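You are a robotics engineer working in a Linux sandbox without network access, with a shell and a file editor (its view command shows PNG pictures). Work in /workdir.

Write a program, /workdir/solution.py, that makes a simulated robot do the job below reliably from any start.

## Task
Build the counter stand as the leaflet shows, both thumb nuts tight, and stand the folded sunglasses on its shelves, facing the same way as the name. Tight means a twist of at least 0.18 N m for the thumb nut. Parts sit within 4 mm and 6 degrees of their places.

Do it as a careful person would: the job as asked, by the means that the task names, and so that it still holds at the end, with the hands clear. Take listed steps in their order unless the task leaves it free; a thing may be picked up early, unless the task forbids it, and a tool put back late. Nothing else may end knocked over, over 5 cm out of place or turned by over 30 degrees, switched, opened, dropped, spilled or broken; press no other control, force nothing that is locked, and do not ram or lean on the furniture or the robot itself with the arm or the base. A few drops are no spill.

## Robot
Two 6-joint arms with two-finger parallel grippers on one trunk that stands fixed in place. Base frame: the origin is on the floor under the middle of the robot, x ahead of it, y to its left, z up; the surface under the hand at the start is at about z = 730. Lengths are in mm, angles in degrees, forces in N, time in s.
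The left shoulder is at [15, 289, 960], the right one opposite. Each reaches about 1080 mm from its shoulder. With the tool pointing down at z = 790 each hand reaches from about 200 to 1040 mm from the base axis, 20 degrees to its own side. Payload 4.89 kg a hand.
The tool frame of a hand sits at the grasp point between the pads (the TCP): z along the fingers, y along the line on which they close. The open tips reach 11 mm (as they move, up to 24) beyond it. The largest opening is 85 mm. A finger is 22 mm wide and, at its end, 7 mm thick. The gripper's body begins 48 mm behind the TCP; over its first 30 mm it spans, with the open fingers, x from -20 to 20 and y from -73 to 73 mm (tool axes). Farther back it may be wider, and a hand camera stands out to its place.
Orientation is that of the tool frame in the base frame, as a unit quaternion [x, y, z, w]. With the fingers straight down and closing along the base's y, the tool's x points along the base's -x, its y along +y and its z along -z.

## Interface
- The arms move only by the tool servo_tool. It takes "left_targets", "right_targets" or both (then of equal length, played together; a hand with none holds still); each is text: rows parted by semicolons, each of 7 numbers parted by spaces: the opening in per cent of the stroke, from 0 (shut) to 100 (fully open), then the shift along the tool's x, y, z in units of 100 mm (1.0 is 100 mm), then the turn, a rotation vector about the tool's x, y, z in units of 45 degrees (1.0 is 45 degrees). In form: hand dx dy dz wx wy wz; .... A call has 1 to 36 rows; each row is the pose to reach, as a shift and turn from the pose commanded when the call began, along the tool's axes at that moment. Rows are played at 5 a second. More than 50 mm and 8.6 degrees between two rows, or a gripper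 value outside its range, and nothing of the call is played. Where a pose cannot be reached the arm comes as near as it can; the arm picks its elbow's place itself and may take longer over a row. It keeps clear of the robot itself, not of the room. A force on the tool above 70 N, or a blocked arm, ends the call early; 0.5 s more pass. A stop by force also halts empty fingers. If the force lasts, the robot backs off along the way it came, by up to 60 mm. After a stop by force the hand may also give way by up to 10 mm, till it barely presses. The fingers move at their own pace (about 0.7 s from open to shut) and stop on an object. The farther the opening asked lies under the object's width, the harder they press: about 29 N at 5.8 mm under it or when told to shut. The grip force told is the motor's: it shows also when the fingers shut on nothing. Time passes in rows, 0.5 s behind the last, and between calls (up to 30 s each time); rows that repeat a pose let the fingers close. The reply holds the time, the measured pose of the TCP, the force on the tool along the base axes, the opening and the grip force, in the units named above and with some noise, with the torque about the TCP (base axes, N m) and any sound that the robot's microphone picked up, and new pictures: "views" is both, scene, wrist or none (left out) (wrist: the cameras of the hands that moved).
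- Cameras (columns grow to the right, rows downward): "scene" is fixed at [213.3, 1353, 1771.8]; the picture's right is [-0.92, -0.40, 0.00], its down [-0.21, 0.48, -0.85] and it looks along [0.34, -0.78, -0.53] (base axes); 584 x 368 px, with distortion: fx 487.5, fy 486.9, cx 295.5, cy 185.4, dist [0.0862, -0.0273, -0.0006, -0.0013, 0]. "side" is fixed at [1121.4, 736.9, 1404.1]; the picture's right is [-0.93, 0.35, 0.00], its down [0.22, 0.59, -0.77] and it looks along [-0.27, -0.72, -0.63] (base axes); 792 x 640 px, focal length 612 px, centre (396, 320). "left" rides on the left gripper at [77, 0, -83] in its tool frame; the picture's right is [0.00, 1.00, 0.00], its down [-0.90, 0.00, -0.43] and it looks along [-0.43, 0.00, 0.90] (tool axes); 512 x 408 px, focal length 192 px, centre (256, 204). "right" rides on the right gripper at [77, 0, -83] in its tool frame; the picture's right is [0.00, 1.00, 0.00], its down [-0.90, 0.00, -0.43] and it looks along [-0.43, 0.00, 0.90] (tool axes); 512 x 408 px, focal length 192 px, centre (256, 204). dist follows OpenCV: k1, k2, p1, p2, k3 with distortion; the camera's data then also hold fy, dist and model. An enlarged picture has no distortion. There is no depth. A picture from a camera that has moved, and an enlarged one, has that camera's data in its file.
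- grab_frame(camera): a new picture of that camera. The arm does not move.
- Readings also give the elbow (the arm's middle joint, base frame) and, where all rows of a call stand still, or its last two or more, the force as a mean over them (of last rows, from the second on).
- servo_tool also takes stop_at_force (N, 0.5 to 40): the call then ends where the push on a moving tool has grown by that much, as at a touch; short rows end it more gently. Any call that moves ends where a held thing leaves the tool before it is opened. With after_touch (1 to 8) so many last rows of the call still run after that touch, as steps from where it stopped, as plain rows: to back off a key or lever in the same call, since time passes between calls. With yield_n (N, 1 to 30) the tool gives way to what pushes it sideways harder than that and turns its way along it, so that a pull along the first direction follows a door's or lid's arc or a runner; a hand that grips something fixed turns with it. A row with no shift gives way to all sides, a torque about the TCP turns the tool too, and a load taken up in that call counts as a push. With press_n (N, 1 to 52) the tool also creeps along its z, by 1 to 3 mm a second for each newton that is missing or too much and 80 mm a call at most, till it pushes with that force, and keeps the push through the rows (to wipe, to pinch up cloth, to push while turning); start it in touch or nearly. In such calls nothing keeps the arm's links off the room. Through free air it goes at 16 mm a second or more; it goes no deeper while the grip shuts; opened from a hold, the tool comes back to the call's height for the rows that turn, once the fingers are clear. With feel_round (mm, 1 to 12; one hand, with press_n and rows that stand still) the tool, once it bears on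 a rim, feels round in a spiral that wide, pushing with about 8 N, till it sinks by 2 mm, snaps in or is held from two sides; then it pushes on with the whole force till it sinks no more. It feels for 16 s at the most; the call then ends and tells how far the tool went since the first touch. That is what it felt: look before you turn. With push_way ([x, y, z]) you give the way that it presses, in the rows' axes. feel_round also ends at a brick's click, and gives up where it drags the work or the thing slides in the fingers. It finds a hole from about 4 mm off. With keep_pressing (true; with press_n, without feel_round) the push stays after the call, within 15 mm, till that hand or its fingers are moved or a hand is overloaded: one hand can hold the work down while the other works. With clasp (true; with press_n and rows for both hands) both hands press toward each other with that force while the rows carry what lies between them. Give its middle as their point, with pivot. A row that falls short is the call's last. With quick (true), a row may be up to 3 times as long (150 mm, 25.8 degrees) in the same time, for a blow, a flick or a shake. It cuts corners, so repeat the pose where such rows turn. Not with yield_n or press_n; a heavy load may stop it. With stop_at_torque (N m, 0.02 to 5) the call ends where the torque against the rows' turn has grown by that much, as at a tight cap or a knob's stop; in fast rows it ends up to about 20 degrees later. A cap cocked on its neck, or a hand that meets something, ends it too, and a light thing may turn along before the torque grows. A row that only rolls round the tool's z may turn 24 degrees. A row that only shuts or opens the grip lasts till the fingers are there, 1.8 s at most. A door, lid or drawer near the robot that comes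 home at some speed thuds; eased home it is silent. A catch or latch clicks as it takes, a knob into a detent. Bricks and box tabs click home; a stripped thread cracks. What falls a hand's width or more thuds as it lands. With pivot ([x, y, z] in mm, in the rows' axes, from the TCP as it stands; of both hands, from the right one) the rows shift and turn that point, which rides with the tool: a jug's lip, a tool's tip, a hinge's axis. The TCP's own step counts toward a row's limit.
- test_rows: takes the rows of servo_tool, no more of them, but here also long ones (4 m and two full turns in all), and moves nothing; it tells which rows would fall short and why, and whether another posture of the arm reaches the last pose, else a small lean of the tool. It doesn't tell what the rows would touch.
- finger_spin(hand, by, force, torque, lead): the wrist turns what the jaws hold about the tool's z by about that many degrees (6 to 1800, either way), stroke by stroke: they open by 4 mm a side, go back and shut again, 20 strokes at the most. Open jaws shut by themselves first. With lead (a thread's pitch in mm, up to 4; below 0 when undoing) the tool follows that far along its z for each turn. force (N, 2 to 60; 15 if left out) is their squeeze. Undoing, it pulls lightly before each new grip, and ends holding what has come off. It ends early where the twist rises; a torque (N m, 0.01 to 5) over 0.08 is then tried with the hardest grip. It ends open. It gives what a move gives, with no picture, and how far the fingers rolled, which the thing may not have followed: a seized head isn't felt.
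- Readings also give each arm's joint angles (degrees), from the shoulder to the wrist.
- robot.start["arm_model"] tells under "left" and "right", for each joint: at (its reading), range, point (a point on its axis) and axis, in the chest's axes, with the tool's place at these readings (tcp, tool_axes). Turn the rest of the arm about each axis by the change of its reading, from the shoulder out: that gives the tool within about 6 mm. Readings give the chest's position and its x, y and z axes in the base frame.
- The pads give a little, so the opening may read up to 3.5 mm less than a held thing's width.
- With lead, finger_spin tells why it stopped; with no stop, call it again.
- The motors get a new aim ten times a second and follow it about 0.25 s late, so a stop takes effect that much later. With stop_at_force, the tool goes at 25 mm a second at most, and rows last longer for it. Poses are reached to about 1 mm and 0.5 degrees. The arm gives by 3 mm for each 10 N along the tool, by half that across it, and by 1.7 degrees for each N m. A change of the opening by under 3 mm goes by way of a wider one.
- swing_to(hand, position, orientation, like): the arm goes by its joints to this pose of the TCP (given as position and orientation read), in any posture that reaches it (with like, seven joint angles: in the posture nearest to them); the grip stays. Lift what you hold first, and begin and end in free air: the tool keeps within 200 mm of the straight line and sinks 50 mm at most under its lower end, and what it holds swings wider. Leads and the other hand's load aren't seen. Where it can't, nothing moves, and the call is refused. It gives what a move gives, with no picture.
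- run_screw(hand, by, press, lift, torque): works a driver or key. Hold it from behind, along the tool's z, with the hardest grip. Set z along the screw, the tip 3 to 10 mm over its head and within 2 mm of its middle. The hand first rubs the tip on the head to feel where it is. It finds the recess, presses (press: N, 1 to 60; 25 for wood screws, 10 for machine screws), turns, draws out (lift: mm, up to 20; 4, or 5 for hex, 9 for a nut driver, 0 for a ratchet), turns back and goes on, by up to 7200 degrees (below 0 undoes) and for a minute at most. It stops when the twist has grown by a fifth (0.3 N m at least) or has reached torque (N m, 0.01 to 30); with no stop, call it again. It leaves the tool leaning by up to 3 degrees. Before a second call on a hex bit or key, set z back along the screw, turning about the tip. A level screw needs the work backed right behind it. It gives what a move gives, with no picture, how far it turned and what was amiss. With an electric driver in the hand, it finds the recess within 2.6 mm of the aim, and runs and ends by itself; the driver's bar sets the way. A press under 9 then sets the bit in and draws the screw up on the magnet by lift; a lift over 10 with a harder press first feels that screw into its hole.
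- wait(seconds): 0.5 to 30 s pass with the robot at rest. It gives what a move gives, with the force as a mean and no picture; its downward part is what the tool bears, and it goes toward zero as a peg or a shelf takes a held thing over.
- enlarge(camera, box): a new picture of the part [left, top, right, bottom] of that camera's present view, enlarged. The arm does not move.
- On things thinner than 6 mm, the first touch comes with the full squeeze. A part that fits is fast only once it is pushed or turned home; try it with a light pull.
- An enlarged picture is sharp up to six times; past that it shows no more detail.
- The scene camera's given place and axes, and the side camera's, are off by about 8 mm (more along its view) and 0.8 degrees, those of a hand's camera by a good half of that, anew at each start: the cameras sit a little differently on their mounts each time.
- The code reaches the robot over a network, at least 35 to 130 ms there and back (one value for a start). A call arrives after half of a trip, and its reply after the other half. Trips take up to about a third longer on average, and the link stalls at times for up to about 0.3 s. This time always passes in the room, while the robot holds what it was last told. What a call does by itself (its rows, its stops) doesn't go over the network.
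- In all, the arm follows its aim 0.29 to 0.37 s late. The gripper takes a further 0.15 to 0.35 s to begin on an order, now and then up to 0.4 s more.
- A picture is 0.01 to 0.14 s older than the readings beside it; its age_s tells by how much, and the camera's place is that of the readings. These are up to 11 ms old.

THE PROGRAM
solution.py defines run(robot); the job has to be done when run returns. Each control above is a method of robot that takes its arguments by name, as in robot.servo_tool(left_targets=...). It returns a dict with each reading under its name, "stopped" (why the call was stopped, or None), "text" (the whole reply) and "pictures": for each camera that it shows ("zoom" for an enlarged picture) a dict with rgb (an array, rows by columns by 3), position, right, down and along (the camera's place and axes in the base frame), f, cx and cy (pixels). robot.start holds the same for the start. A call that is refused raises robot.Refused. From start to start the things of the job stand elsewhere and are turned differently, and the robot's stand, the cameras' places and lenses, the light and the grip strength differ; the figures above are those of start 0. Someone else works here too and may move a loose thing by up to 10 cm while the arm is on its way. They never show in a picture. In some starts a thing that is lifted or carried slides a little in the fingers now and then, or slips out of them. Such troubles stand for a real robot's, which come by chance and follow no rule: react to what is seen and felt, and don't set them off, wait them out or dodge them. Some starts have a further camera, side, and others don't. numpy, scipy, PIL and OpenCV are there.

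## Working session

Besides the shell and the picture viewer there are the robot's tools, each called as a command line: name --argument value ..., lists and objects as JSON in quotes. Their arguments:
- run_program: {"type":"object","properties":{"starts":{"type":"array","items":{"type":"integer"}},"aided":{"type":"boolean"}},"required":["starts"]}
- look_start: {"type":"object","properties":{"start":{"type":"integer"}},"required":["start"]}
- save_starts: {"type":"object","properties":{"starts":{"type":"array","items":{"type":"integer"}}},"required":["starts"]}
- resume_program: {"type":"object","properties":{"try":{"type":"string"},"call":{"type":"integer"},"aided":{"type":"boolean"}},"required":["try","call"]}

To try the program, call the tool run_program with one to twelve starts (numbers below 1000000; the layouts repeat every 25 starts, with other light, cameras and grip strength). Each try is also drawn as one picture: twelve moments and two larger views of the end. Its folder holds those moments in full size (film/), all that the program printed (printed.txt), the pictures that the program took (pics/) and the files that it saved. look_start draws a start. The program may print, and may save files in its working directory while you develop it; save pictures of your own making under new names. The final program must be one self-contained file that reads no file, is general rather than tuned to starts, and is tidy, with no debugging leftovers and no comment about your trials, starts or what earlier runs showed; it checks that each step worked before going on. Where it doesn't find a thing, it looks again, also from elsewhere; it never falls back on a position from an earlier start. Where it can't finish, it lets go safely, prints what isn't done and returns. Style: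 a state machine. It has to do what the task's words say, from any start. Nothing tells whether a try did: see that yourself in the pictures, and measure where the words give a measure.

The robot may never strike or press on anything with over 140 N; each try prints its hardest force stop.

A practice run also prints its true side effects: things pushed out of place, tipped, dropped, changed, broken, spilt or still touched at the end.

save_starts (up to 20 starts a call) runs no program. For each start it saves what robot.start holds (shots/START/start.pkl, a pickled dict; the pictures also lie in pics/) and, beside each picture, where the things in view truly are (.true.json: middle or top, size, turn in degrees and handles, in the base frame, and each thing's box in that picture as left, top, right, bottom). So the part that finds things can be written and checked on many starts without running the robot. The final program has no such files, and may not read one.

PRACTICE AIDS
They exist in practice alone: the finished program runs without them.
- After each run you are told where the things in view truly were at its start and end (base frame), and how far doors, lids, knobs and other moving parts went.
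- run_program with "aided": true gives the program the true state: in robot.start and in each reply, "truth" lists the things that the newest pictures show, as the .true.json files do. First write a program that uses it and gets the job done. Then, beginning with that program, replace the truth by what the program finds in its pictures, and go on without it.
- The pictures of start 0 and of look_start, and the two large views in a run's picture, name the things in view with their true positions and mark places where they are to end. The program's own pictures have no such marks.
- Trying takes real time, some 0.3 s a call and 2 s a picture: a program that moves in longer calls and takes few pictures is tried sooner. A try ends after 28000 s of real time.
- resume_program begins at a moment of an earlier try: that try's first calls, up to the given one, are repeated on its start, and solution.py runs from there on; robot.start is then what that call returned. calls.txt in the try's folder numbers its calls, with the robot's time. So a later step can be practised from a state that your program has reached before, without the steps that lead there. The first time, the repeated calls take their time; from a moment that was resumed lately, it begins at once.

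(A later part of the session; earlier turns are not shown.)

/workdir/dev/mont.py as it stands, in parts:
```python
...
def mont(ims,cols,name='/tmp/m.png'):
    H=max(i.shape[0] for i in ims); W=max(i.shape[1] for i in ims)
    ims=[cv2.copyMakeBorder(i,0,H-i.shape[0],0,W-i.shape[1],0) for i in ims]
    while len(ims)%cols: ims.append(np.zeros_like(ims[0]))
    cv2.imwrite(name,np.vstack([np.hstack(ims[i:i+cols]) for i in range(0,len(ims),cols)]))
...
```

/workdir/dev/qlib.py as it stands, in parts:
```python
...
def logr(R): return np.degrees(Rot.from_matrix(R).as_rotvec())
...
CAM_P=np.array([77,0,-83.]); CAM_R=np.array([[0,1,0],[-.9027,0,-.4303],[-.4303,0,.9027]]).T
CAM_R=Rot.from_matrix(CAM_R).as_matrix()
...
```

```bash
cd /workdir; cat dev/meas.py; cat dev/lay.py; cat dev/mont.py; cat dev/e5.py; cat dev/e4.py
```

```text
from qlib import *
from scipy.optimize import least_squares
from scipy.ndimage import map_coordinates
def campose(pic,d):
    Rc=np.c_[pic['right'],pic['down'],pic['along']]; Rc=Rot.from_matrix(Rc).as_matrix()
    return np.array(pic['position'])+Rc@d[:3], Rc@rotv(d[3:6])
def proj(pic,d,P):
    c,Rc=campose(pic,d); X=(np.atleast_2d(P)-c)@Rc
    k=1+(d[6] if len(d)>6 else 0)
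    return X[:,:2]/X[:,2:]*pic['f']*k+[pic['cx'],pic['cy']]+OFF
OFF=np.array([-.5,-.5])
def backproj(pic,d,uv,z):
    c,Rc=campose(pic,d); r=Rc@np.r_[(np.array(uv)-OFF-[pic['cx'],pic['cy']])/pic['f'],1]
    return c+r*(z-c[2])/r[2]
def gray(pic):
    if 'g' not in pic: pic['g']=cv2.GaussianBlur(pic['rgb'].astype(np.float32),(0,0),.6)
    return pic['g']
def search(pic,uv,n,r,pol=0):
    s=np.arange(-r-1,r+1.01,.5); t=np.c_[-n[:,1],n[:,0]]
    prof=0
    for k in(-1,0,1):
        P=uv[:,None]+n[:,None]*s[None,:,None]+k*t[:,None]
        prof=prof+cv2.remap(gray(pic),P[...,0].astype(np.float32),P[...,1].astype(np.float32),cv2.INTER_LINEAR,borderMode=cv2.BORDER_REPLICATE)/3
    g=prof[:,2:]-prof[:,:-2]; s=s[1:-1]
    m=np.linalg.norm(g,axis=2) if pol==0 else np.maximum(pol*g.sum(2)/1.73,0)
    w=m*np.exp(-.5*(s/r)**2)
    i=np.clip(w[:,1:-1].argmax(1)+1,1,len(s)-2); a=np.arange(len(uv))
    den=m[a,i-1]-2*m[a,i]+m[a,i+1]
    off=np.clip(np.where(den<-1e-6,.5*(m[a,i-1]-m[a,i+1])/np.minimum(den,-1e-6),0),-1,1)
    return s[i]+off*.5,m[a,i]
def draw(pic,d,segs,k=2,g=.7):
    im=cv2.resize((255*(pic['rgb'][:,:,::-1]/255.)**g).astype(np.uint8),None,fx=k,fy=k,interpolation=cv2.INTER_CUBIC)
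    for A,B in segs:
        a,b=(proj(pic,d,np.array([A,B]))+.5)*k-.5
        if np.abs(np.r_[a,b]).max()<1e4: cv2.line(im,tuple(np.round(a*16).astype(int)),tuple(np.round(b*16).astype(int)),(0,255,0),1,cv2.LINE_AA,4)
    return im
def fit(pics,segf,x0,free,radii=(10,6,4,3,2,2),pol=0,ns=8,minm=6):
    """x: dict name->value ; segf(x,pic)-> array (n,2,3); x['d0..6']"""
    x=dict(x0); D=lambda x:np.array([x.get('d%d'%i,0) for i in range(7)])
    ts=(np.arange(ns)+1)/(ns+1)
    def pts(x,pic):
        S=np.array(segf(x,pic)); return (S[:,None,0]*(1-ts)[None,:,None]+S[:,None,1]*ts[None,:,None]).reshape(-1,3),np.repeat(S[:,1]-S[:,0],ns,0)
    for r in radii:
        obs=[]
        for pic in pics:
            P,T=pts(x,pic); uv=proj(pic,D(x),P); t=proj(pic,D(x),P+T*1e-3)-uv; t/=np.linalg.norm(t,axis=1)[:,None]; n=np.c_[t[:,1],-t[:,0]]
            o,m=search(pic,uv,n,r,pol); ok=(m>minm)&(uv>3).all(1)&(uv<[508,404]).all(1)
            obs.append((ok,uv+n*o[:,None],n))
        def res(v):
            y=dict(x); y.update(zip(free,v))
            return np.concatenate([((proj(p,D(y),pts(y,p)[0])-q)*n).sum(1)[ok] for p,(ok,q,n) in zip(pics,obs)])
        s=least_squares(res,[x.get(k,0.) for k in free],loss='cauchy',f_scale=max(.3,r/5),diff_step=None,x_scale='jac')
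        x.update(zip(free,s.x))
    e=res(s.x); sig=1.48*np.median(abs(e)); cov=np.linalg.pinv(s.jac.T@s.jac)*sig**2
    print('n',len(e),'sigma',round(sig,3),' '.join(f'{k}={x[k]:.3f}({np.sqrt(cov[i,i]):.3f})' for i,k in enumerate(free)))
    return x,D(x)
def rect(cx,cy,z,w,h):
    C=[(cx-w/2,cy-h/2,z),(cx+w/2,cy-h/2,z),(cx+w/2,cy+h/2,z),(cx-w/2,cy+h/2,z)]
    return [(C[i],C[(i+1)%4]) for i in range(4)]
def place(S,x,p=''):
    return np.array(S,float)@rz(x[p+'yaw']).T+[x[p+'x'],x[p+'y'],x.get(p+'z',0)]
def rectify(p,d,o,ex,ey,xr,yr,res,g=.6,step=10):
    xs=np.arange(xr[0],xr[1],res); ys=np.arange(yr[1],yr[0],-res)
    X,Y=np.meshgrid(xs,ys); W=np.asarray(o)+X[...,None]*np.asarray(ex)+Y[...,None]*np.asarray(ey)
    uv=proj(p,d,W.reshape(-1,3)).reshape(*X.shape,2).astype(np.float32)
    im=cv2.remap((255*(p['rgb'][:,:,::-1]/255.)**g).astype(np.uint8),uv[...,0],uv[...,1],cv2.INTER_CUBIC)
    if step:
      for x in range(int(np.ceil(xr[0]/step))*step,int(xr[1]),step):
        i=int(round((x-xr[0])/res)); im[::5,min(i,im.shape[1]-1)]=(0,255,0); cv2.putText(im,str(x),(i-8,10),0,.35,(255,0,0))
      for y in range(int(np.ceil(yr[0]/step))*step+step,int(yr[1]),step):
        i=int(round((yr[1]-y)/res)); im[i,::5]=(0,255,0); cv2.putText(im,str(y),(0,i),0,.35,(255,0,0))
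    return im
import json,glob,pickle
import numpy as np
def layout(s):
    T={}
    for f in glob.glob(f'/workdir/shots/{s}/pics/*.true.json'):
        for t in json.load(open(f))['things']:
            if 'temple' in t['name']: continue
            T[(t['name'],tuple(t['centre']))]=t
    return [T[k] for k in sorted(T)]
def get(L,n): return [t for t in L if t['name']==n]
import sys,pickle,cv2,numpy as np
def mont(ims,cols,name='/tmp/m.png'):
    H=max(i.shape[0] for i in ims); W=max(i.shape[1] for i in ims)
    ims=[cv2.copyMakeBorder(i,0,H-i.shape[0],0,W-i.shape[1],0) for i in ims]
    while len(ims)%cols: ims.append(np.zeros_like(ims[0]))
    cv2.imwrite(name,np.vstack([np.hstack(ims[i:i+cols]) for i in range(0,len(ims),cols)]))
if __name__=='__main__':
    P=pickle.load(open(sys.argv[1],'rb')); idx=eval(sys.argv[2]); cols=int(sys.argv[3]); g=float(sys.argv[4]) if len(sys.argv)>4 else 1
    ims=[]
    for i in idx:
        im=(255*(P[i]['rgb'][:,:,::-1]/255.)**g).astype(np.uint8).copy(); cv2.putText(im,f"{i} {P[i].get('tag','')}",(5,18),0,.6,(0,255,255),1); ims.append(im)
    mont(ims,cols)
def run(robot):
    b=Bot(robot); truth={}
    for h,ys,park in (('right',(-500,-230),-520),('left',(320,50),520)):
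        for y in ys:
            R=tool(0,5.5); p=np.array([690,y,1230.])-R@CAM_P
            b.line(h,p,R,hold=1)
            r=robot.enlarge(camera=h,box=[114,20,398,246]); pic=r['pictures']['zoom']; pic['hand']=h; b.pics.append(pic)
            for t in r.get('truth',[]): truth[t['name'],tuple(t['centre'])]=t
        if h=='right': b.line(h,[520,park,1100],tool(0))
    pickle.dump((b.pics,list(truth.values())),open('survey.pkl','wb'))
def run(robot):
    b=Bot(robot); h='right'
    C=list(b.pose(h))
    def go(p,R,hold=2,step=45,tag='',**kw):
        p=np.asarray(p,float); p0,R0=C; w=logr(R0.T@R)
        n=max(1,int(np.ceil(max(np.linalg.norm(p-p0)/step,np.linalg.norm(w)/8))))
        poses=[(p0+(p-p0)*k/n,R0@rotv(w*k/n)) for k in range(1,n+1)]+[(p,R)]*hold
        rows='; '.join(' '.join(['100']+['%.6f'%v for v in np.r_[R0.T@(a-p0)/100,logr(R0.T@B)/45]]) for a,B in poses)
        t=b.r['t']; b.upd(robot.servo_tool(right_targets=rows,**kw)); C[:]=p,R
        print(tag,'d',p-p0,'dt %.1f'%(b.r['t']-t),'meas-cmd',b.pose(h)[0]-p,logr(b.pose(h)[1]@R.T))
    def wt(s): b.upd(robot.wait(seconds=s)); print('   wait',s,b.pose(h)[0]-C[0],logr(b.pose(h)[1]@C[1].T))
    R=tool(-18,30); p=np.array([860,-120,900.])
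    go(p,R,hold=0); wt(.5); wt(.5); wt(1); wt(3)
    for d in ([0,0,-20],[0,0,20],[20,0,0],[-20,0,0],[0,20,0],[0,-20,0]):
        go(C[0]+d,R,hold=0); wt(1)
    for ax in range(3):
        for k in (.5,.5,.5,.5,-.5,-.5,-.5,-.5):
            d=np.zeros(3); d[ax]=k; go(C[0]+d,R,hold=1)
    go([650,-300,900],tool(0),hold=0); wt(1)
    for a in (5,-5,1,1,-1,-1): go(C[0],rz(a)@C[1])
    go([650,-100,950],tool(90,90),hold=0,tag='show'); wt(1)
    go([650,-100,1000],tool(0,0),hold=0,tag='show'); wt(1)
    c=np.array([650,-100,1080.])
    p,Rv=view_pose(c,400,-90,90,0); b.jmove('left',p,Rv); b.line('left',p,Rv,hold=4); b.zoom('left',2,tag='gripper')
    go([650,-100,1000],tool(90,0),hold=4); b.zoom('left',2,tag='gripper')
    b.grip(h,30,2); b.zoom('left',2,tag='gripper')
    b.pics[-1]['other']=b.pose(h)
    b.shot('left'); b.zoom('left',2); b.zoom('left',4,(200,150)); b.zoom('left',6,(281,177))
    b.save()
```

View /workdir/start0/pics/000_side.png

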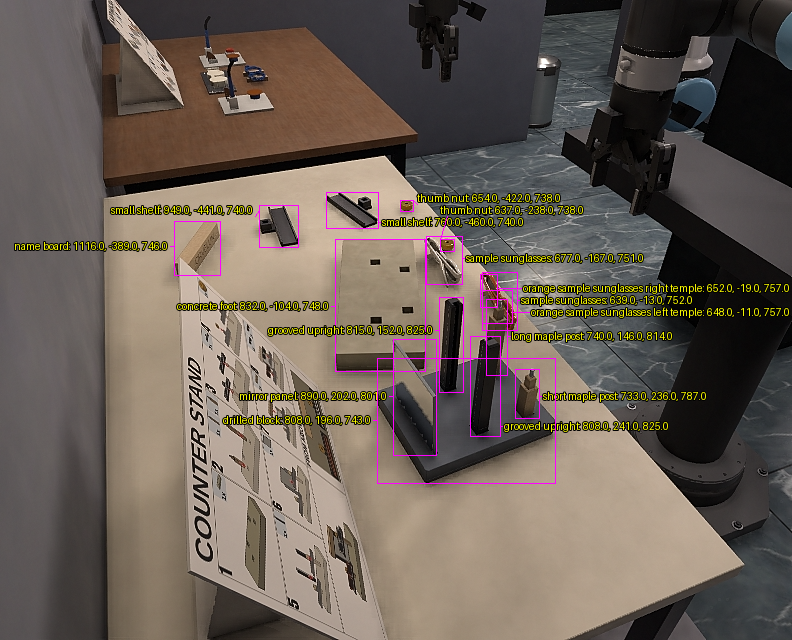

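```bash
cd /workdir; cat > dev/sv.py <<'E'
import sys; sys.path.insert(0,'/workdir/dev')
import pickle,glob,cv2,numpy as np
from mont import mont
ims=[]
for s in eval(sys.argv[1]):
    f=sorted(glob.glob(f'/workdir/runs/*_start{s}/survey.pkl'))[-1]
    P,T=pickle.load(open(f,'rb'))
    for i in (2,3,1,0):
        ims.append(cv2.resize(P[i]['rgb'][::-1,::-1,::-1].copy() if 0 else P[i]['rgb'][:,:,::-1].copy(),None,fx=.9,fy=.9,interpolation=cv2.INTER_AREA))
mont(ims,4)
E
python3 dev/sv.py '[0,1,4]'; python3 - <<'E'
import pickle
P,T=pickle.load(open('/workdir/runs/009_start0/survey.pkl','rb'))
for t in T: print(t)
print({k:v for k,v in P[0].items() if k!='rgb'})
E
head -c 3000 summ.txt
```

```text
{'name': 'concrete foot', 'centre': [832.0, -104.0, 748.0], 'size': [340.0, 140.0, 36.0], 'yaw': 71.0, 'tilt': 0, 'foot_top_z': [730.0, 766.0]}
{'name': 'short maple post', 'centre': [733.0, 236.0, 787.0], 'size': [18.0, 18.0, 101.0], 'yaw': -86.0, 'tilt': 0, 'foot_top_z': [736.0, 837.0]}
{'name': 'small shelf', 'centre': [760.0, -460.0, 740.0], 'size': [158.0, 66.0, 20.0], 'yaw': 105.0, 'tilt': 0, 'foot_top_z': [730.0, 750.0]}
{'name': 'sample sunglasses', 'centre': [639.0, -13.0, 752.0], 'size': [143.0, 6.0, 44.0], 'yaw': -98.0, 'tilt': 0, 'foot_top_z': [730.0, 774.0]}
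{'name': 'long maple post', 'centre': [740.0, 146.0, 814.0], 'size': [18.0, 18.0, 156.0], 'yaw': -86.0, 'tilt': 0, 'foot_top_z': [736.0, 892.0]}
{'name': 'small shelf', 'centre': [949.0, -441.0, 740.0], 'size': [158.0, 66.0, 20.0], 'yaw': -92.0, 'tilt': 0, 'foot_top_z': [730.0, 750.0]}
{'name': 'sample sunglasses', 'centre': [677.0, -167.0, 751.0], 'size': [143.0, 6.0, 43.0], 'yaw': -90.0, 'tilt': 0, 'foot_top_z': [730.0, 773.0]}
{'name': 'grooved upright', 'centre': [808.0, 241.0, 825.0], 'size': [18.0, 18.0, 178.0], 'yaw': -86.0, 'tilt': 0, 'foot_top_z': [736.0, 914.0]}
{'name': 'grooved upright', 'centre': [815.0, 152.0, 825.0], 'size': [18.0, 18.0, 178.0], 'yaw': 94.0, 'tilt': 0, 'foot_top_z': [736.0, 914.0]}
{'name': 'mirror panel', 'centre': [890.0, 202.0, 801.0], 'size': [117.0, 4.0, 130.0], 'yaw': -86.0, 'tilt': 3, 'foot_top_z': [736.0, 866.0]}
{'name': 'name board', 'centre': [1116.0, -389.0, 746.0], 'size': [160.0, 28.0, 32.0], 'yaw': -117.0, 'tilt': 0, 'foot_top_z': [730.0, 762.0]}
{'name': 'thumb nut', 'centre': [637.0, -238.0, 738.0], 'size': [28.0, 28.0, 16.0], 'yaw': -61.0, 'tilt': 0, 'foot_top_z': [730.0, 746.0]}
{'name': 'thumb nut', 'centre': [654.0, -422.0, 738.0], 'size': [28.0, 28.0, 16.0], 'yaw': -154.0, 'tilt': 0, 'foot_top_z': [730.0, 746.0]}
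{'name': 'orange sample sunglasses left temple', 'centre': [648.0, -11.0, 757.0], 'handles': [[648.0, -5.0, 763.0]], 'moves': 'turns', 'axis': [0.0, 0.0, -1.0], 'pivot': [655.0, 54.0, 763.0], 'now': 88.0, 'shut_open': [88.0, 0.0]}
{'name': 'orange sample sunglasses right temple', 'centre': [652.0, -19.0, 757.0], 'handles': [[651.0, -24.0, 763.0]], 'moves': 'turns', 'axis': [0.0, 0.0, 1.0], 'pivot': [640.0, -83.0, 763.0], 'now': 87.6, 'shut_open': [88.0, 0.0]}
{'name': 'drilled block', 'centre': [808.0, 196.0, 743.0], 'size': [160.0, 204.0, 26.0], 'yaw': -86.0, 'tilt': 0, 'foot_top_z': [730.0, 756.0]}
{'position': array([ 687.3, -500.7, 1232.5]), 'right': array([-0.0012,  1.    ,  0.0032]), 'down': array([ 8.598e-01, -5.000e-04,  5.107e-01]), 'along': array([ 0.5107,  0.0034, -0.8598]), 'f': 345.9, 'cx': 256.0, 'cy': 332.0, 'age_s': 0.036, 'hand': 'right'}
== start 0 L [549.6, 110.0, 1006.4] R [595.4, -424.4, 1031.0] chest [0.1, 0.1, 959.9] ['scene', 'right', 'left', 'side'] shoulder [60.0, 420.0, 0.0]
   concrete foot [832.0, -104.0, 748.0] [340.0, 140.0, 36.0] 71.0 0 [730.0, 766.0]
   drilled block [808.0, 196.0, 743.0] [160.0, 204.0, 26.0] -86.0 0 [730.0, 756.0]
   grooved upright [808.0, 241.0, 825.0] [18.0, 18.0, 178.0] -86.0 0 [736.0, 914.0]
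   grooved upright [815.0, 152.0, 825.0] [18.0, 18.0, 178.0] 94.0 0 [736.0, 914.0]
   long maple post [740.0, 146.0, 814.0] [18.0, 18.0, 156.0] -86.0 0 [736.0, 892.0]
   mirror panel [890.0, 202.0, 801.0] [117.0, 4.0, 130.0] -86.0 3 [736.0, 866.0]
   name board [1116.0, -389.0, 746.0] [160.0, 28.0, 32.0] -117.0 0 [730.0, 762.0]
      orange sample sunglasses left temple [648.0, -11.0, 757.0] [655.0, 54.0, 763.0] 88.0
      orange sample sunglasses right temple [652.0, -19.0, 757.0] [640.0, -83.0, 763.0] 87.6
   sample sunglasses [639.0, -13.0, 752.0] [143.0, 6.0, 44.0] -98.0 0 [730.0, 774.0]
   sample sunglasses [677.0, -167.0, 751.0] [143.0, 6.0, 43.0] -90.0 0 [730.0, 773.0]
   short maple post [733.0, 236.0, 787.0] [18.0, 18.0, 101.0] -86.0 0 [736.0, 837.0]
   small shelf [760.0, -460.0, 740.0] [158.0, 66.0, 20.0] 105.0 0 [730.0, 750.0]
   small shelf [949.0, -441.0, 740.0] [158.0, 66.0, 20.0] -92.0 0 [730.0, 750.0]
   thumb nut [637.0, -238.0, 738.0] [28.0, 28.0, 16.0] -61.0 0 [730.0, 746.0]
   thumb nut [654.0, -422.0, 738.0] [28.0, 28.0, 16.0] -154.0 0 [730.0, 746.0]
== start 1 L [596.2, 306.4, 996.5] R [607.4, -237.1, 1041.4] chest [-0.1, -0.1, 960.0] ['scene', 'right', 'left', 'side'] shoulder [60.0, 420.0, 0.0]
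   concrete foot [877.0, -65.0, 748.0] [340.0, 140.0, 36.0] 96.0 0 [730.0, 766.0]
   grooved upright [870.0, 383.0, 825.0] [18.0, 18.0, 178.0] -79.0 0 [736.0, 914.0]
   grooved upright [886.0, 295.0, 825.0] [18.0, 18.0, 178.0] 101.0 0 [736.0, 914.0]
   long maple post [813.0, 281.0, 814.0] [18.0, 18.0, 156.0] -79.0 0 [736.0, 892.0]
   mirror panel [955.0, 353.0, 801.0] [117.0, 4.0, 130.0] -79.0 3 [736.0, 866.0]
   name board [1092.0, -254.0, 746.0] [160.0, 28.0, 32.0] -130.0 0 [730.0, 762.0]
      orange sample sunglasses left temple [652.0, 42.0, 757.0] [645.0, 107.0, 763.0] 88.0
   sample sunglasses [643.0, 37.0, 752.0] [143.0, 6.0, 44.0] -86.0 0 [730.0, 774.0]
   sample sunglasses [686.0, -95.0, 751.0] [143.0, 6.0, 43.0] -87.0 0 [730.0, 773.0]
   short maple post [796.0, 369.0, 787.0] [18.0, 18.0, 101.0] -79.0 0 [736.0, 837.0]
   small shelf [752.0, -398.0, 740.0] [158.0, 66.0, 20.0] -131.0 0 [730.0, 750.0]
   small shelf [946.0, -379.0, 740.0] [158.0, 66.0, 20.0] 67.0 0 [730.0, 750.0]
   thumb nut [703.0, -214.0, 738.0] [28.0, 28.0, 16.0] -103.0 0 [730.0, 746.0]
   thumb nut [750.0, 61.0, 738.0] [28.0, 28.0, 16.0] -53.0 0 [730.0, 746.0]
      white sample sunglasses left temple [694.0, -91.0, 756.0] [689.0, -26.0, 762.0] 88.0
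      white sample sunglasses right temple [700.0, -99.0, 756.0] [700.0, -164.0, 762.0] 87.6
== start 2 L [576.2
```

View /tmp/m.png

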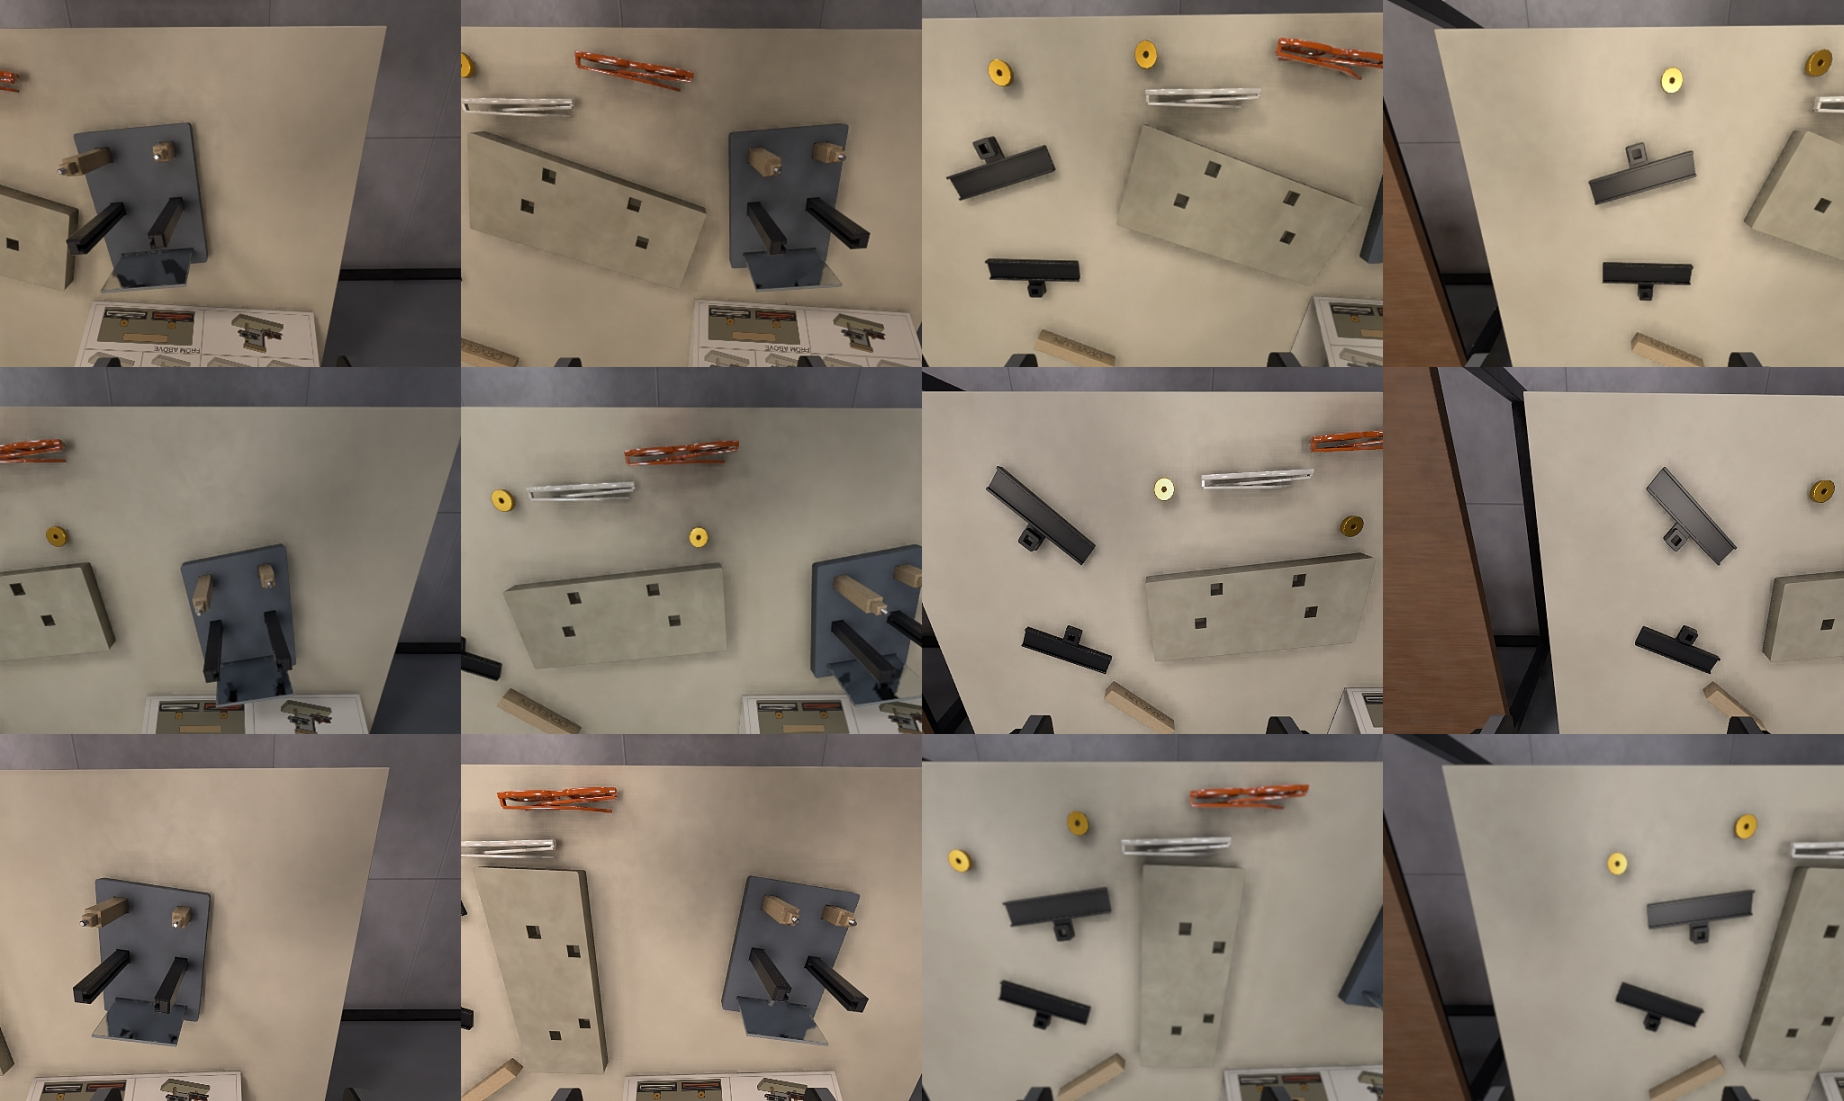

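```bash
cd /workdir; cat runs/008_start0/printed.txt | head -70; cat runs/007_start0/printed.txt | cut -c1-400 | head -40; ls pics runs/003_start4 runs/003_start4/pics runs/005_start0 runs/005_start0/pics; cat dev/kin0.py
```

```text
 d [ 264.6  304.4 -131. ] dt 2.9 meas-cmd [-1.8 -1.8 -0.5] [0.05 0.2  0.14]
   wait 0.5 [-1.9 -2.  -0.5] [0.16 0.19 0.17]
   wait 0.5 [-1.9 -2.1 -0.4] [0.16 0.19 0.17]
   wait 1 [-1.9 -2.1 -0.4] [0.05 0.2  0.14]
   wait 3 [-1.9 -2.1 -0.4] [0.16 0.19 0.17]
 d [  0.   0. -20.] dt 0.9 meas-cmd [-1.  -1.6 -0.6] [0.05 0.2  0.14]
   wait 1 [-0.9 -1.7 -0.4] [0.05 0.2  0.14]
 d [ 0.  0. 20.] dt 0.9 meas-cmd [-0.6 -0.3 -0.7] [0.16 0.19 0.17]
   wait 1 [-0.6 -0.2 -0.5] [0.05 0.2  0.14]
 d [20.  0.  0.] dt 0.9 meas-cmd [-0.8 -0.5 -0.2] [0.07 0.31 0.14]
   wait 1 [-0.9 -0.4 -0.1] [0.16 0.19 0.17]
 d [-20.   0.   0.] dt 0.9 meas-cmd [-0.1 -1.2 -0.5] [0.14 0.05 0.16]
   wait 1 [-0.9 -1.3 -0.7] [0.16 0.19 0.17]
 d [ 0. 20.  0.] dt 0.9 meas-cmd [ 0.7 -0.6  0.2] [0.05 0.2  0.14]
   wait 1 [ 0.7 -0.5  0.3] [0.05 0.2  0.14]
 d [  0. -20.   0.] dt 1.8 meas-cmd [ 0.6  0.2 -2.6] [0.05 0.2  0.14]
   wait 1 [ 0.6  0.2 -2.6] [0.16 0.19 0.17]
 d [0.5 0.  0. ] dt 2.0 meas-cmd [ 0.   0.2 -1.6] [0.05 0.2  0.14]
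 d [0.5 0.  0. ] dt 1.1 meas-cmd [ 0.3  0.6 -1.5] [0.05 0.2  0.14]
 d [0.5 0.  0. ] dt 1.1 meas-cmd [-0.1  0.6 -1.5] [0.05 0.2  0.14]
 d [0.5 0.  0. ] dt 1.1 meas-cmd [ 0.3  0.3 -0.4] [0.05 0.2  0.14]
 d [-0.5  0.   0. ] dt 1.1 meas-cmd [ 0.  -0.3 -0.4] [0.16 0.19 0.17]
 d [-0.5  0.   0. ] dt 1.1 meas-cmd [ 0.7 -0.2  0.4] [0.05 0.2  0.14]
 d [-0.5  0.   0. ] dt 1.1 meas-cmd [ 0.  -0.4  0.6] [0.16 0.19 0.17]
 d [-0.5  0.   0. ] dt 1.1 meas-cmd [ 0.5 -0.4  0.6] [0.05 0.2  0.14]
 d [0.  0.5 0. ] dt 1.2 meas-cmd [ 0.5 -0.9  0.6] [0.05 0.2  0.14]
 d [0.  0.5 0. ] dt 1.1 meas-cmd [ 0.  -0.7  0.4] [0.05 0.2  0.14]
 d [0.  0.5 0. ] dt 1.1 meas-cmd [-0.1 -0.3 -0.3] [0.05 0.2  0.14]
 d [0.  0.5 0. ] dt 1.1 meas-cmd [-0.1 -0.8 -0.2] [0.16 0.19 0.17]
 d [ 0.  -0.5  0. ] dt 1.1 meas-cmd [-0.1 -0.3 -0.2] [0.05 0.2  0.14]
 d [ 0.  -0.5  0. ] dt 1.1 meas-cmd [-0.1  0.2 -0.2] [0.05 0.2  0.14]
 d [ 0.  -0.5  0. ] dt 1.1 meas-cmd [ 0.1 -0.4  0.1] [0.16 0.19 0.17]
 d [ 0.  -0.5  0. ] dt 1.1 meas-cmd [-0.4 -1.   0. ] [0.16 0.19 0.17]
 d [0.  0.  0.5] dt 1.1 meas-cmd [-0.4 -1.1  0.6] [0.05 0.2  0.14]
 d [0.  0.  0.5] dt 1.1 meas-cmd [-0.4 -1.1  0.1] [0.05 0.2  0.14]
 d [0.  0.  0.5] dt 1.1 meas-cmd [ 0.6 -0.7  0.3] [0.05 0.2  0.14]
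 d [0.  0.  0.5] dt 1.1 meas-cmd [ 0.6 -0.5  0.8] [0.05 0.2  0.14]
 d [ 0.   0.  -0.5] dt 1.1 meas-cmd [-0.5 -0.9  0.2] [0.16 0.19 0.17]
 d [ 0.   0.  -0.5] dt 1.1 meas-cmd [-0.5 -0.9  0.7] [0.05 0.2  0.14]
 d [ 0.   0.  -0.5] dt 1.2 meas-cmd [ 0.5 -0.7  0.6] [0.05 0.2  0.14]
 d [ 0.   0.  -0.5] dt 1.1 meas-cmd [ 0.5 -0.8  0. ] [0.05 0.2  0.14]
 d [-210. -180.    0.] dt 2.3 meas-cmd [1.4 1.2 0.9] [ 0.   -0.34  0.  ]
   wait 1 [1.3 1.5 0.8] [ 0.   -0.23  0.  ]
 d [0. 0. 0.] dt 1.4 meas-cmd [0.8 0.2 0.8] [ 0.01 -0.23 -0.07]
 d [0. 0. 0.] dt 1.3 meas-cmd [0.8 0.3 0.7] [-0.   -0.23  0.23]
 d [0. 0. 0.] dt 1.3 meas-cmd [0.5 1.1 0.7] [ 0.   -0.23  0.15]
 d [0. 0. 0.] dt 1.3 meas-cmd [0.5 1.  0.6] [ 0.   -0.23  0.18]
 d [0. 0. 0.] dt 1.3 meas-cmd [-0.3  0.5  0.6] [ 0.   -0.23  0.26]
 d [0. 0. 0.] dt 1.3 meas-cmd [-0.3  0.5  0.6] [ 0.   -0.23  0.23]
show d [  0. 200.  50.] dt 3.8 meas-cmd [  1.4 -10.   -2.5] [-3.5   3.73 -3.96]
   wait 1 [  1.2 -10.3  -2.7] [-3.61  3.73 -3.84]
show d [ 0.  0. 50.] dt 1.0 meas-cmd [  1.4 -10.4 -52.3] [ 64.75 -64.62  64.89]
   wait 1 [  1.4 -10.4 -52.4] [ 64.78 -64.64  64.78]
 d [0. 0. 0.] dt 3.0 meas-cmd [  0.6  -7.7 -51.6] [ 68.61 -57.19  55.41]
err [-2.1  -2.82  2.05] [-0.13  0.26 -0.42]
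err [ 1.31  1.32 -0.57] [-0.26 -0.21  0.13]
at t 7.4 [734.7, 144.4, 845.5] F [-0.3, 0.3, -0.1] T [-0.01, -0.02, -0.03] w 47.1 0.0 {'stopped': None}
shut t 8.9 [734.7, 144.4, 845.6] F [-0.1, 0.0, 0.7] T [0.02, -0.01, 0.0] w 18.0 29.2 {'stopped': None}
shut2 t 10.2 [734.7, 144.4, 845.6] F [-0.8, -0.5, 0.4] T [-0.03, 0.03, -0.01] w 18.0 29.0 {'stopped': None}
err [-0.79  1.22 -0.37] [0.2  0.05 0.14]
lifted t 12.4 [736.8, 144.5, 905.3] F [0.1, 0.6, -0.5] T [-0.01, 0.0, 0.01] w 18.0 28.9 {'stopped': None}
err [ 2.91  1.02 -0.77] [ 0.01  0.16 -0.03]
show t 14.6 [633.1, 44.7, 995.7] F [-0.7, -0.4, 0.1] T [0.02, 0.03, 0.0] w 18.0 28.0 {'stopped': None}
err [-2.69  1.06 -3.57] [ 0.02 -0.19 -0.22]
err [-1.69 -1.94  0.73] [-0.28  0.26  0.29]
above t 25.8 [863.9, -19.9, 879.2] F [0.1, -0.2, 0.6] T [0.04, 0.01, -0.03] w 18.0 29.1 {'stopped': None}
STOPPED stopped in row 4 (right hand): the force on the tool changed by as much as was asked; the commanded pose now lies on the row's line, as far along as the tool got
err [ -0.09  -1.04 -23.07] [-0.19  0.1   0.3 ]
ins t 27.1 [862.3, -20.8, 873.0] F [0.2, 0.5, 0.6] T [-0.04, 0.02, -0.02] w 18.0 29.2 {'stopped': "stopped in row 4 (right hand): the force on the tool changed by as much as was asked; the commanded pose now lies on the row's line, as far along as the tool got", 'stopped in row 4 (right hand)': "the force on the tool changed by as much as was asked; the commanded pose now lies on the row's line, a
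wait t 28.2 [862.1, -20.7, 873.3] F [-0.2, 0.1, -0.8] T [-0.01, -0.02, 0.01] w 18.0 29.0 {'stopped': None}
STOPPED stopped in row 2 (right hand): it sank and bears again, or is held from two sides; the commanded pose is now the measured one
feel t 31.8 [861.3, -20.5, 847.3] F [0.6, 0.6, 0.4] T [-0.02, -0.05, 0.01] w 18.0 28.8 {'stopped': 'stopped in row 2 (right hand): it sank and bears again, or is held from two sides; the commanded pose is now the measured one', 'the right tool went since the first touch': [-0.3, 0.1, -25.2], 'stopped in row 2 (right hand)': 'it sank and bears again, or is held from two sides; the commanded pose is
t: 31.8
left_position: [420.0, 520.0, 1050.0]
left_orientation: [0.0, 1.0, 0.0, -0.001]
left_force: [-0.8, -0.3, -0.6]
left_mean force: [-0.2, 0.1, -0.07]
left_torque: [-0.02, 0.02, 0.0]
left_gripper_width: 85.1
left_finger_force: 0.1
left_joint angles: [-36.5, -18.8, 0.0, 119.1, 100.3, 90.1, -36.5]
left_elbow: [-47.2, 334.6, 1363.6]
right_position: [861.3, -20.5, 847.3]
right_orientation: [0.155, 0.953, -0.043, 0.256]
right_force: [0.6, 0.6, 0.4]
right_mean force: [-0.62, -0.32, 3.68]
right_torque: [-0.02, -0.05, 0.01]
right_gripper_width: 18.0
right_finger_force: 28.8
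right_joint angles: [23.1, 57.6, 0.0, 58.2, 139.1, 109.6, 37.6]
right_elbow: [385.3, -275.6, 1191.6]
right joints allow a turn about the tool's z of: [130.0, -210.0]
the right tool went since the first touch: [-0.3, 0.1, -25.2]
chest position: [0.1, 0.1, 959.9]
pics:

runs/003_start4:
pics

runs/003_start4/pics:
000_left.json
000_left.png
000_right.json
000_right.png
000_scene.json
000_scene.png
000_side.json
000_side.png

runs/005_start0:
calls.txt
film
film.png
pics
pics.pkl
printed.txt
solution.py

runs/005_start0/pics:
000_left.json
000_left.png
000_right.json
000_right.png
000_scene.json
000_scene.png
000_side.json
000_side.png
002_left.json
002_left.png
003_zoom.json
003_zoom.png
004_zoom.json
004_zoom.png
005_zoom.json
005_zoom.png
006_zoom.json
006_zoom.png
007_zoom.json
007_zoom.png
008_side.json
008_side.png
import pickle, numpy as np
from scipy.spatial.transform import Rotation as Rot
np.set_printoptions(precision=2,suppress=True)
def fk(m,q):
    R=np.array(m['tool_axes']).T; p=np.array(m['tcp'],float)
    pts=[np.array(x,float) for x in m['point']]; ax=[np.array(x,float) for x in m['axis']]
    for i in range(6,-1,-1):
        if i==2: continue
        a=ax[i]/np.linalg.norm(ax[i]); Q=Rot.from_rotvec(a*np.radians(q[i]-m['at'][i])).as_matrix()
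        o=pts[i].copy()
        p=o+Q@(p-o); R=Q@R
        for j in range(i+1,7): pts[j]=o+Q@(pts[j]-o); ax[j]=Q@ax[j]
    return p,R,pts,ax
for s in (0,13):
  st=pickle.load(open(f'../shots/{s}/start.pkl','rb'))
  for h in('left','right'):
    m=st['arm_model'][h]
    p,R,pts,ax=fk(m,[0,0,0,90,90,90,0]); print(h,p,R.T.round(3).tolist()); 
    for a,b in zip(pts,ax): print('  ',a,b)
```

```bash
cd /workdir; python3 - <<'E'
import pickle,scipy,cv2,sys,numpy as np,glob
print(sys.version,scipy.__version__,cv2.__version__,np.__version__)
st=pickle.load(open('shots/3/start.pkl','rb'))
print(st.keys())
for h in ('left','right'): print(st['arm_model'][h])
from scipy.spatial.transform import Rotation as Rot
Ps=[];Rs=[]
for f in ('runs/006_start0/pics.pkl','runs/007_start0/pics.pkl'):
  for p in pickle.load(open(f,'rb')):
    if 'tcp' not in p: continue
    t,R=p['tcp']; Ps.append(R.T@(p['position']-t)); Rs.append(R.T@np.c_[p['right'],p['down'],p['along']])
print(np.median(Ps,0),np.std(Ps,0)); print(np.median(Rs,0))
for s in range(25):
    st=pickle.load(open(f'shots/{s}/start.pkl','rb'))
    p=st['pictures']['left']; R=Rot.from_quat(st['left_orientation']).as_matrix()
    print(s,p['f'],st['pictures']['right']['f'],(R.T@(p['position']-np.array(st['left_position']))).round(1),(R.T@p['along']).round(4),p['rgb'].shape)
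E
grep -h -i -m3 "leaflet" -r shots/*/pics/*.true.json | head -3 | cut -c1-300; ls runs/009_start0 runs/009_start0/pics
```

```text
3.13.15 (main, Aug  5 2026, 12:25:43) [GCC 15.3.0] 1.16.1 4.12.0 2.3.5
dict_keys(['stopped', 'text', 't', 'left_position', 'left_orientation', 'left_force', 'left_torque', 'left_gripper_width', 'left_finger_force', 'left_joint angles', 'left_elbow', 'right_position', 'right_orientation', 'right_force', 'right_torque', 'right_gripper_width', 'right_finger_force', 'right_joint angles', 'right_elbow', 'chest position', 'chest axes', 'pictures', 'arm_model'])
{'at': [7.88, 8.23, 0.0, 101.52, 109.77, 89.98, 7.89], 'range': [[-170.0, 170.0], [-95.0, 112.0], [0.0, 0.0], [2.0, 164.0], [-66.0, 273.0], [-170.0, 170.0], [-175.0, 175.0]], 'point': [[60.0, 420.0, 0.0], [41.1, 283.3, 0.0], [41.1, 283.3, 0.0], [119.3, 404.7, 420.6], [484.8, 354.2, 288.2], [467.4, 228.3, 288.2], [566.5, 214.6, 188.2]], 'axis': [[0.0, 0.0, -1.0], [0.1371, 0.9906, 0.0], [0.0, 0.0, 0.0], [0.1371, 0.9906, 0.0], [-0.1371, -0.9906, 0.0], [0.9906, -0.1371, 0.0003], [-0.0002, 0.0003, 1.0]], 'slides': [False, False, False, False, False, False, False], 'tcp': [566.5, 214.6, 46.1], 'tool_axes': [[-1.0, -0.0002, -0.0002], [-0.0002, 1.0, -0.0003], [0.0002, -0.0003, -1.0]]}
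{'at': [-5.1, -5.92, 0.0, 104.1, 98.18, 90.0, -5.09], 'range': [[-170.0, 170.0], [-95.0, 112.0], [0.0, 0.0], [2.0, 164.0], [-66.0, 273.0], [-170.0, 170.0], [-175.0, 175.0]], 'point': [[60.0, -420.0, 0.0], [72.3, -282.5, 0.0], [72.3, -282.5, 0.0], [17.0, -409.1, 422.7], [403.4, -443.6, 366.9], [414.7, -317.1, 366.9], [514.3, -326.0, 266.9]], 'axis': [[0.0, 0.0, 1.0], [0.0888, 0.996, 0.0], [0.0, 0.0, 0.0], [0.0888, 0.996, 0.0], [-0.0888, -0.996, 0.0], [-0.996, 0.0888, 0.0], [0.0, 0.0, -1.0]], 'slides': [False, False, False, False, False, False, False], 'tcp': [514.3, -326.0, 124.9], 'tool_axes': [[-1.0, 0.0001, 0.0], [0.0001, 1.0, 0.0], [0.0, 0.0, -1.0]]}
[ 77.08447208  -0.68541023 -83.02578132] [0.42149396 0.53174446 0.37641741]
[[ 7.47912494e-04 -9.02608089e-01 -4.30286528e-01]
 [ 1.00000261e+00  3.61327806e-04  6.35333542e-04]
 [-6.85632811e-04 -4.30290546e-01  9.02730326e-01]]
0 191.8 191.8 [ 76.9   0.2 -83.4] [-4.304e-01  4.000e-04  9.027e-01] (408, 512, 3)
1 191.8 191.8 [ 76.3   0.3 -82.4] [-4.312e-01  7.000e-04  9.022e-01] (408, 512, 3)
2 191.8 191.8 [ 76.6   0.2 -83.3] [-4.313e-01 -6.000e-04  9.023e-01] (408, 512, 3)
3 191.8 191.8 [ 76.9   0.5 -83.6] [-4.317e-01 -6.000e-04  9.020e-01] (408, 512, 3)
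4 191.8 191.8 [ 76.9  -0.4 -83.6] [-4.313e-01 -7.000e-04  9.022e-01] (408, 512, 3)
5 191.8 191.8 [ 77.1  -0.5 -83.6] [-0.431   0.0012  0.9023] (408, 512, 3)
6 191.8 191.8 [ 77.    0.2 -83.4] [-4.303e-01  9.000e-04  9.027e-01] (408, 512, 3)
7 191.8 191.8 [ 76.6   0.1 -83.5] [-0.4305  0.0012  0.9025] (408, 512, 3)
8 191.8 191.8 [ 77.2   0.5 -83.3] [-4.292e-01  9.000e-04  9.032e-01] (408, 512, 3)
9 191.8 191.8 [ 77.1  -0.3 -83.8] [-4.298e-01 -8.000e-04  9.030e-01] (408, 512, 3)
10 191.8 191.8 [ 76.7   0.5 -83.6] [-4.302e-01 -7.000e-04  9.027e-01] (408, 512, 3)
11 191.8 191.8 [ 76.9  -0.4 -83.5] [-4.312e-01 -7.000e-04  9.022e-01] (408, 512, 3)
12 191.8 191.8 [ 77.   -0.3 -83.4] [-4.311e-01  6.000e-04  9.023e-01] (408, 512, 3)
13 191.8 191.8 [ 76.5   0.5 -83.4] [-0.4303  0.001   0.9028] (408, 512, 3)
14 191.8 191.8 [ 77.3   0.2 -83.3] [-0.4289 -0.0024  0.9033] (408, 512, 3)
15 191.8 191.8 [ 77.2   0.  -83.6] [-0.4291 -0.002   0.9033] (408, 512, 3)
16 191.8 191.8 [ 77.5   0.2 -83.5] [-4.307e-01 -1.000e-04  9.025e-01] (408, 512, 3)
17 191.8 191.8 [ 77.2   0.  -83.5] [-4.314e-01 -6.000e-04  9.022e-01] (408, 512, 3)
18 191.8 191.8 [ 77.    0.4 -83.5] [-4.315e-01 -4.000e-04  9.022e-01] (408, 512, 3)
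19 191.8 191.8 [ 77.4   0.1 -83.6] [-0.4298  0.      0.903 ] (408, 512, 3)
20 191.8 191.8 [ 77.1  -0.3 -83.3] [-4.308e-01 -3.000e-04  9.024e-01] (408, 512, 3)
21 191.8 191.8 [ 77.    0.4 -83.5] [-0.4297  0.0011  0.9029] (408, 512, 3)
22 191.8 191.8 [ 76.4  -0.2 -83.4] [-4.302e-01  6.000e-04  9.027e-01] (408, 512, 3)
23 191.8 191.8 [ 77.1  -0.4 -83.6] [-4.306e-01  4.000e-04  9.025e-01] (408, 512, 3)
24 191.8 191.8 [ 76.8  -0.3 -83.2] [-4.308e-01  8.000e-04  9.024e-01] (408, 512, 3)
runs/009_start0:
calls.txt
film
film.png
pics
printed.txt
solution.py
survey.pkl

runs/009_start0/pics:
000_left.json
000_left.png
000_right.json
000_right.png
000_scene.json
000_scene.png
000_side.json
000_side.png
002_zoom.json
002_zoom.png
004_zoom.json
004_zoom.png
008_zoom.json
008_zoom.png
010_zoom.json
010_zoom.png
```

```bash
cd /workdir; python3 - <<'E'
import sys; sys.path.insert(0,'dev')
from qlib import *
for f in ('runs/006_start0/pics.pkl','runs/007_start0/pics.pkl','runs/008_start0/pics.pkl'):
  print(f)
  for p in pickle.load(open(f,'rb')):
    if 'tcp' not in p: continue
    t,R=p['tcp']; Rc=Rot.from_matrix(np.c_[p['right'],p['down'],p['along']]).as_matrix(); Rt=Rc@CAM_R.T
    print(p['hand'],p['tag'],p['position']-(t+Rt@CAM_P),logr(Rt@R.T),p['age_s'])
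E
cat runs/006_start0/solution.py | tail -32; cat runs/006_start0/calls.txt | head -20
```

```text
runs/006_start0/pics.pkl
right foot [ 0.   -0.92 -0.48] [0.02 0.07 0.03] 0.027
right foot [-0.18 -0.5  -0.06] [-0.    0.07  0.12] 0.03
right foot [-0.47 -0.92 -0.32] [ 0.07 -0.01  0.06] 0.023
right foot [-0.2  -0.72 -0.21] [ 0.02 -0.03  0.01] 0.029
right shelf [-0.04 -0.88 -0.4 ] [ 0.02 -0.05  0.13] 0.037
right shelf [-0.43 -0.4  -0.01] [ 0.01 -0.09  0.13] 0.02
right shelf [-0.31 -0.54  0.06] [ 0.06 -0.09  0.11] 0.042
right shelf2 [-0.04 -0.63 -0.35] [0.01 0.02 0.1 ] 0.045
right nut [ 0.02 -0.59 -0.1 ] [0.05 0.08 0.03] 0.021
right nut [-0.13 -0.78  0.18] [0.03 0.01 0.01] 0.037
right white [-0.14 -0.82 -0.27] [ 0.03 -0.06  0.05] 0.026
right white [-0.34 -0.7  -0.22] [ 0.02 -0.01  0.05] 0.042
right white [-0.59 -0.65 -0.  ] [ 0.03 -0.05  0.03] 0.052
right orange [-0.16 -1.01 -0.27] [ 0.05 -0.03  0.  ] 0.037
right board [ 0.01 -1.   -0.18] [-0.01 -0.08  0.11] 0.025
right board [-0.05 -0.65 -0.05] [ 0.06 -0.05 -0.02] 0.042
left block [-0.25  0.35  0.58] [0.04 0.05 0.02] 0.035
left short [-0.3   0.47  0.57] [-0.03  0.05 -0.  ] 0.025
left upr [0.1  0.44 0.43] [-0.    0.01  0.14] 0.029
left mirror [-0.23  0.6   0.71] [0.04 0.04 0.06] 0.027
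runs/007_start0/pics.pkl
right pre [ 0.1  -0.96  0.08] [0.04 0.03 0.  ] 0.033
right held [-0.36 -0.48 -0.18] [0.01 0.04 0.08] 0.039
left gripper [-0.29  0.19  0.87] [ 0.08 -0.02  0.02] 0.022
right above [-0.08 -0.87 -0.15] [-0.   -0.02  0.09] 0.051
right in [-0.1  -0.54 -0.14] [0.05 0.06 0.06] 0.036
right felt [-0.24 -0.77 -0.13] [ 0.09  0.04 -0.04] 0.04
right done [-0.24 -0.87 -0.13] [ 0.06 -0.06  0.07] 0.038
runs/008_start0/pics.pkl
left gripper [-0.26  0.12  0.62] [ 0.05 -0.02  0.12] 0.034
left gripper [-0.35  0.12  0.61] [ 0.06 -0.02  0.12] 0.022
left gripper [-0.03  0.21  0.3 ] [ 0.06 -0.02  0.13] 0.034
left  [-0.03  0.21  0.3 ] [ 0.06 -0.02  0.13] 0.047
left  [-0.03  0.21  0.3 ] [ 0.06 -0.02  0.13] 0.027
left  [-0.03  0.31  0.3 ] [ 0.06 -0.02  0.13] 0.031
left  [-0.03  0.21  0.3 ] [ 0.06 -0.02  0.13] 0.044
        b.line(h,p,R,hold=4)
        for k in ks:
            b.zoom(h,k,tag=tag) if k>1 else b.shot(h,tag)
    h='right'
    look(h,'foot',[832,-104,766],260,20,0,0,[1,1.5])
    look(h,'foot',[832,-104,766],260,20,15,90,[1.5])
    look(h,'foot',[832,-104,766],260,20,15,-90,[1.5])
    look(h,'foot',[832,-104,766],280,20,40,0,[1.5])
    look(h,'foot',[832,-104,766],260,20,25,160,[1.5])
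    look(h,'shelf',[760,-460,740],190,15,0,0,[2.5])
    look(h,'shelf',[760,-460,740],220,15,50,0,[2.8])
    look(h,'shelf',[760,-460,740],220,100,55,0,[4])
    look(h,'shelf2',[949,-441,740],220,0,50,0,[2.8])
    look(h,'nut',[654,-422,738],180,0,0,0,[6])
    look(h,'nut',[654,-422,738],220,0,62,0,[6])
    look(h,'white',[677,-167,751],190,0,0,0,[2.5])
    look(h,'white',[677,-167,751],220,0,55,0,[3])
    look(h,'white',[677,-167,751],240,85,55,0,[5])
    look(h,'orange',[639,-13,751],190,-8,0,0,[2.5])
    look(h,'orange',[639,-13,751],220,-8,55,0,[3])
    look(h,'board',[1116,-389,746],260,-27,60,0,[3])
    look(h,'board',[1116,-389,746],260,20,50,0,[3])
    b.jmove(h,[500,-420,1030],tool(0))
    h='left'
    look(h,'block',[800,196,830],300,4,0,0,[1,2])
    look(h,'block',[740,196,830],260,4,60,0,[2])
    look(h,'short',[733,236,815],200,4,65,0,[6])
    look(h,'upr',[808,241,914],190,4,0,0,[6])
    look(h,'upr',[815,152,914],190,4,0,0,[6])
    look(h,'upr',[815,152,850],260,-70,55,0,[3])
    look(h,'mirror',[890,202,820],260,-60,45,0,[2.5])
    b.save()
1 2.6 s swing_to
2 4.5 s servo_tool
3 4.6 s enlarge
4 5.7 s servo_tool
5 9.7 s swing_to
6 11.6 s servo_tool
7 11.6 s enlarge
8 12.7 s servo_tool
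9 15.2 s swing_to
10 16.9 s servo_tool
11 16.9 s enlarge
12 17.9 s servo_tool
13 21.9 s swing_to
14 23.8 s servo_tool
15 23.9 s enlarge
16 25.0 s servo_tool
17 29.3 s swing_to
18 31.6 s servo_tool
19 31.6 s enlarge
20 33.1 s servo_tool
```

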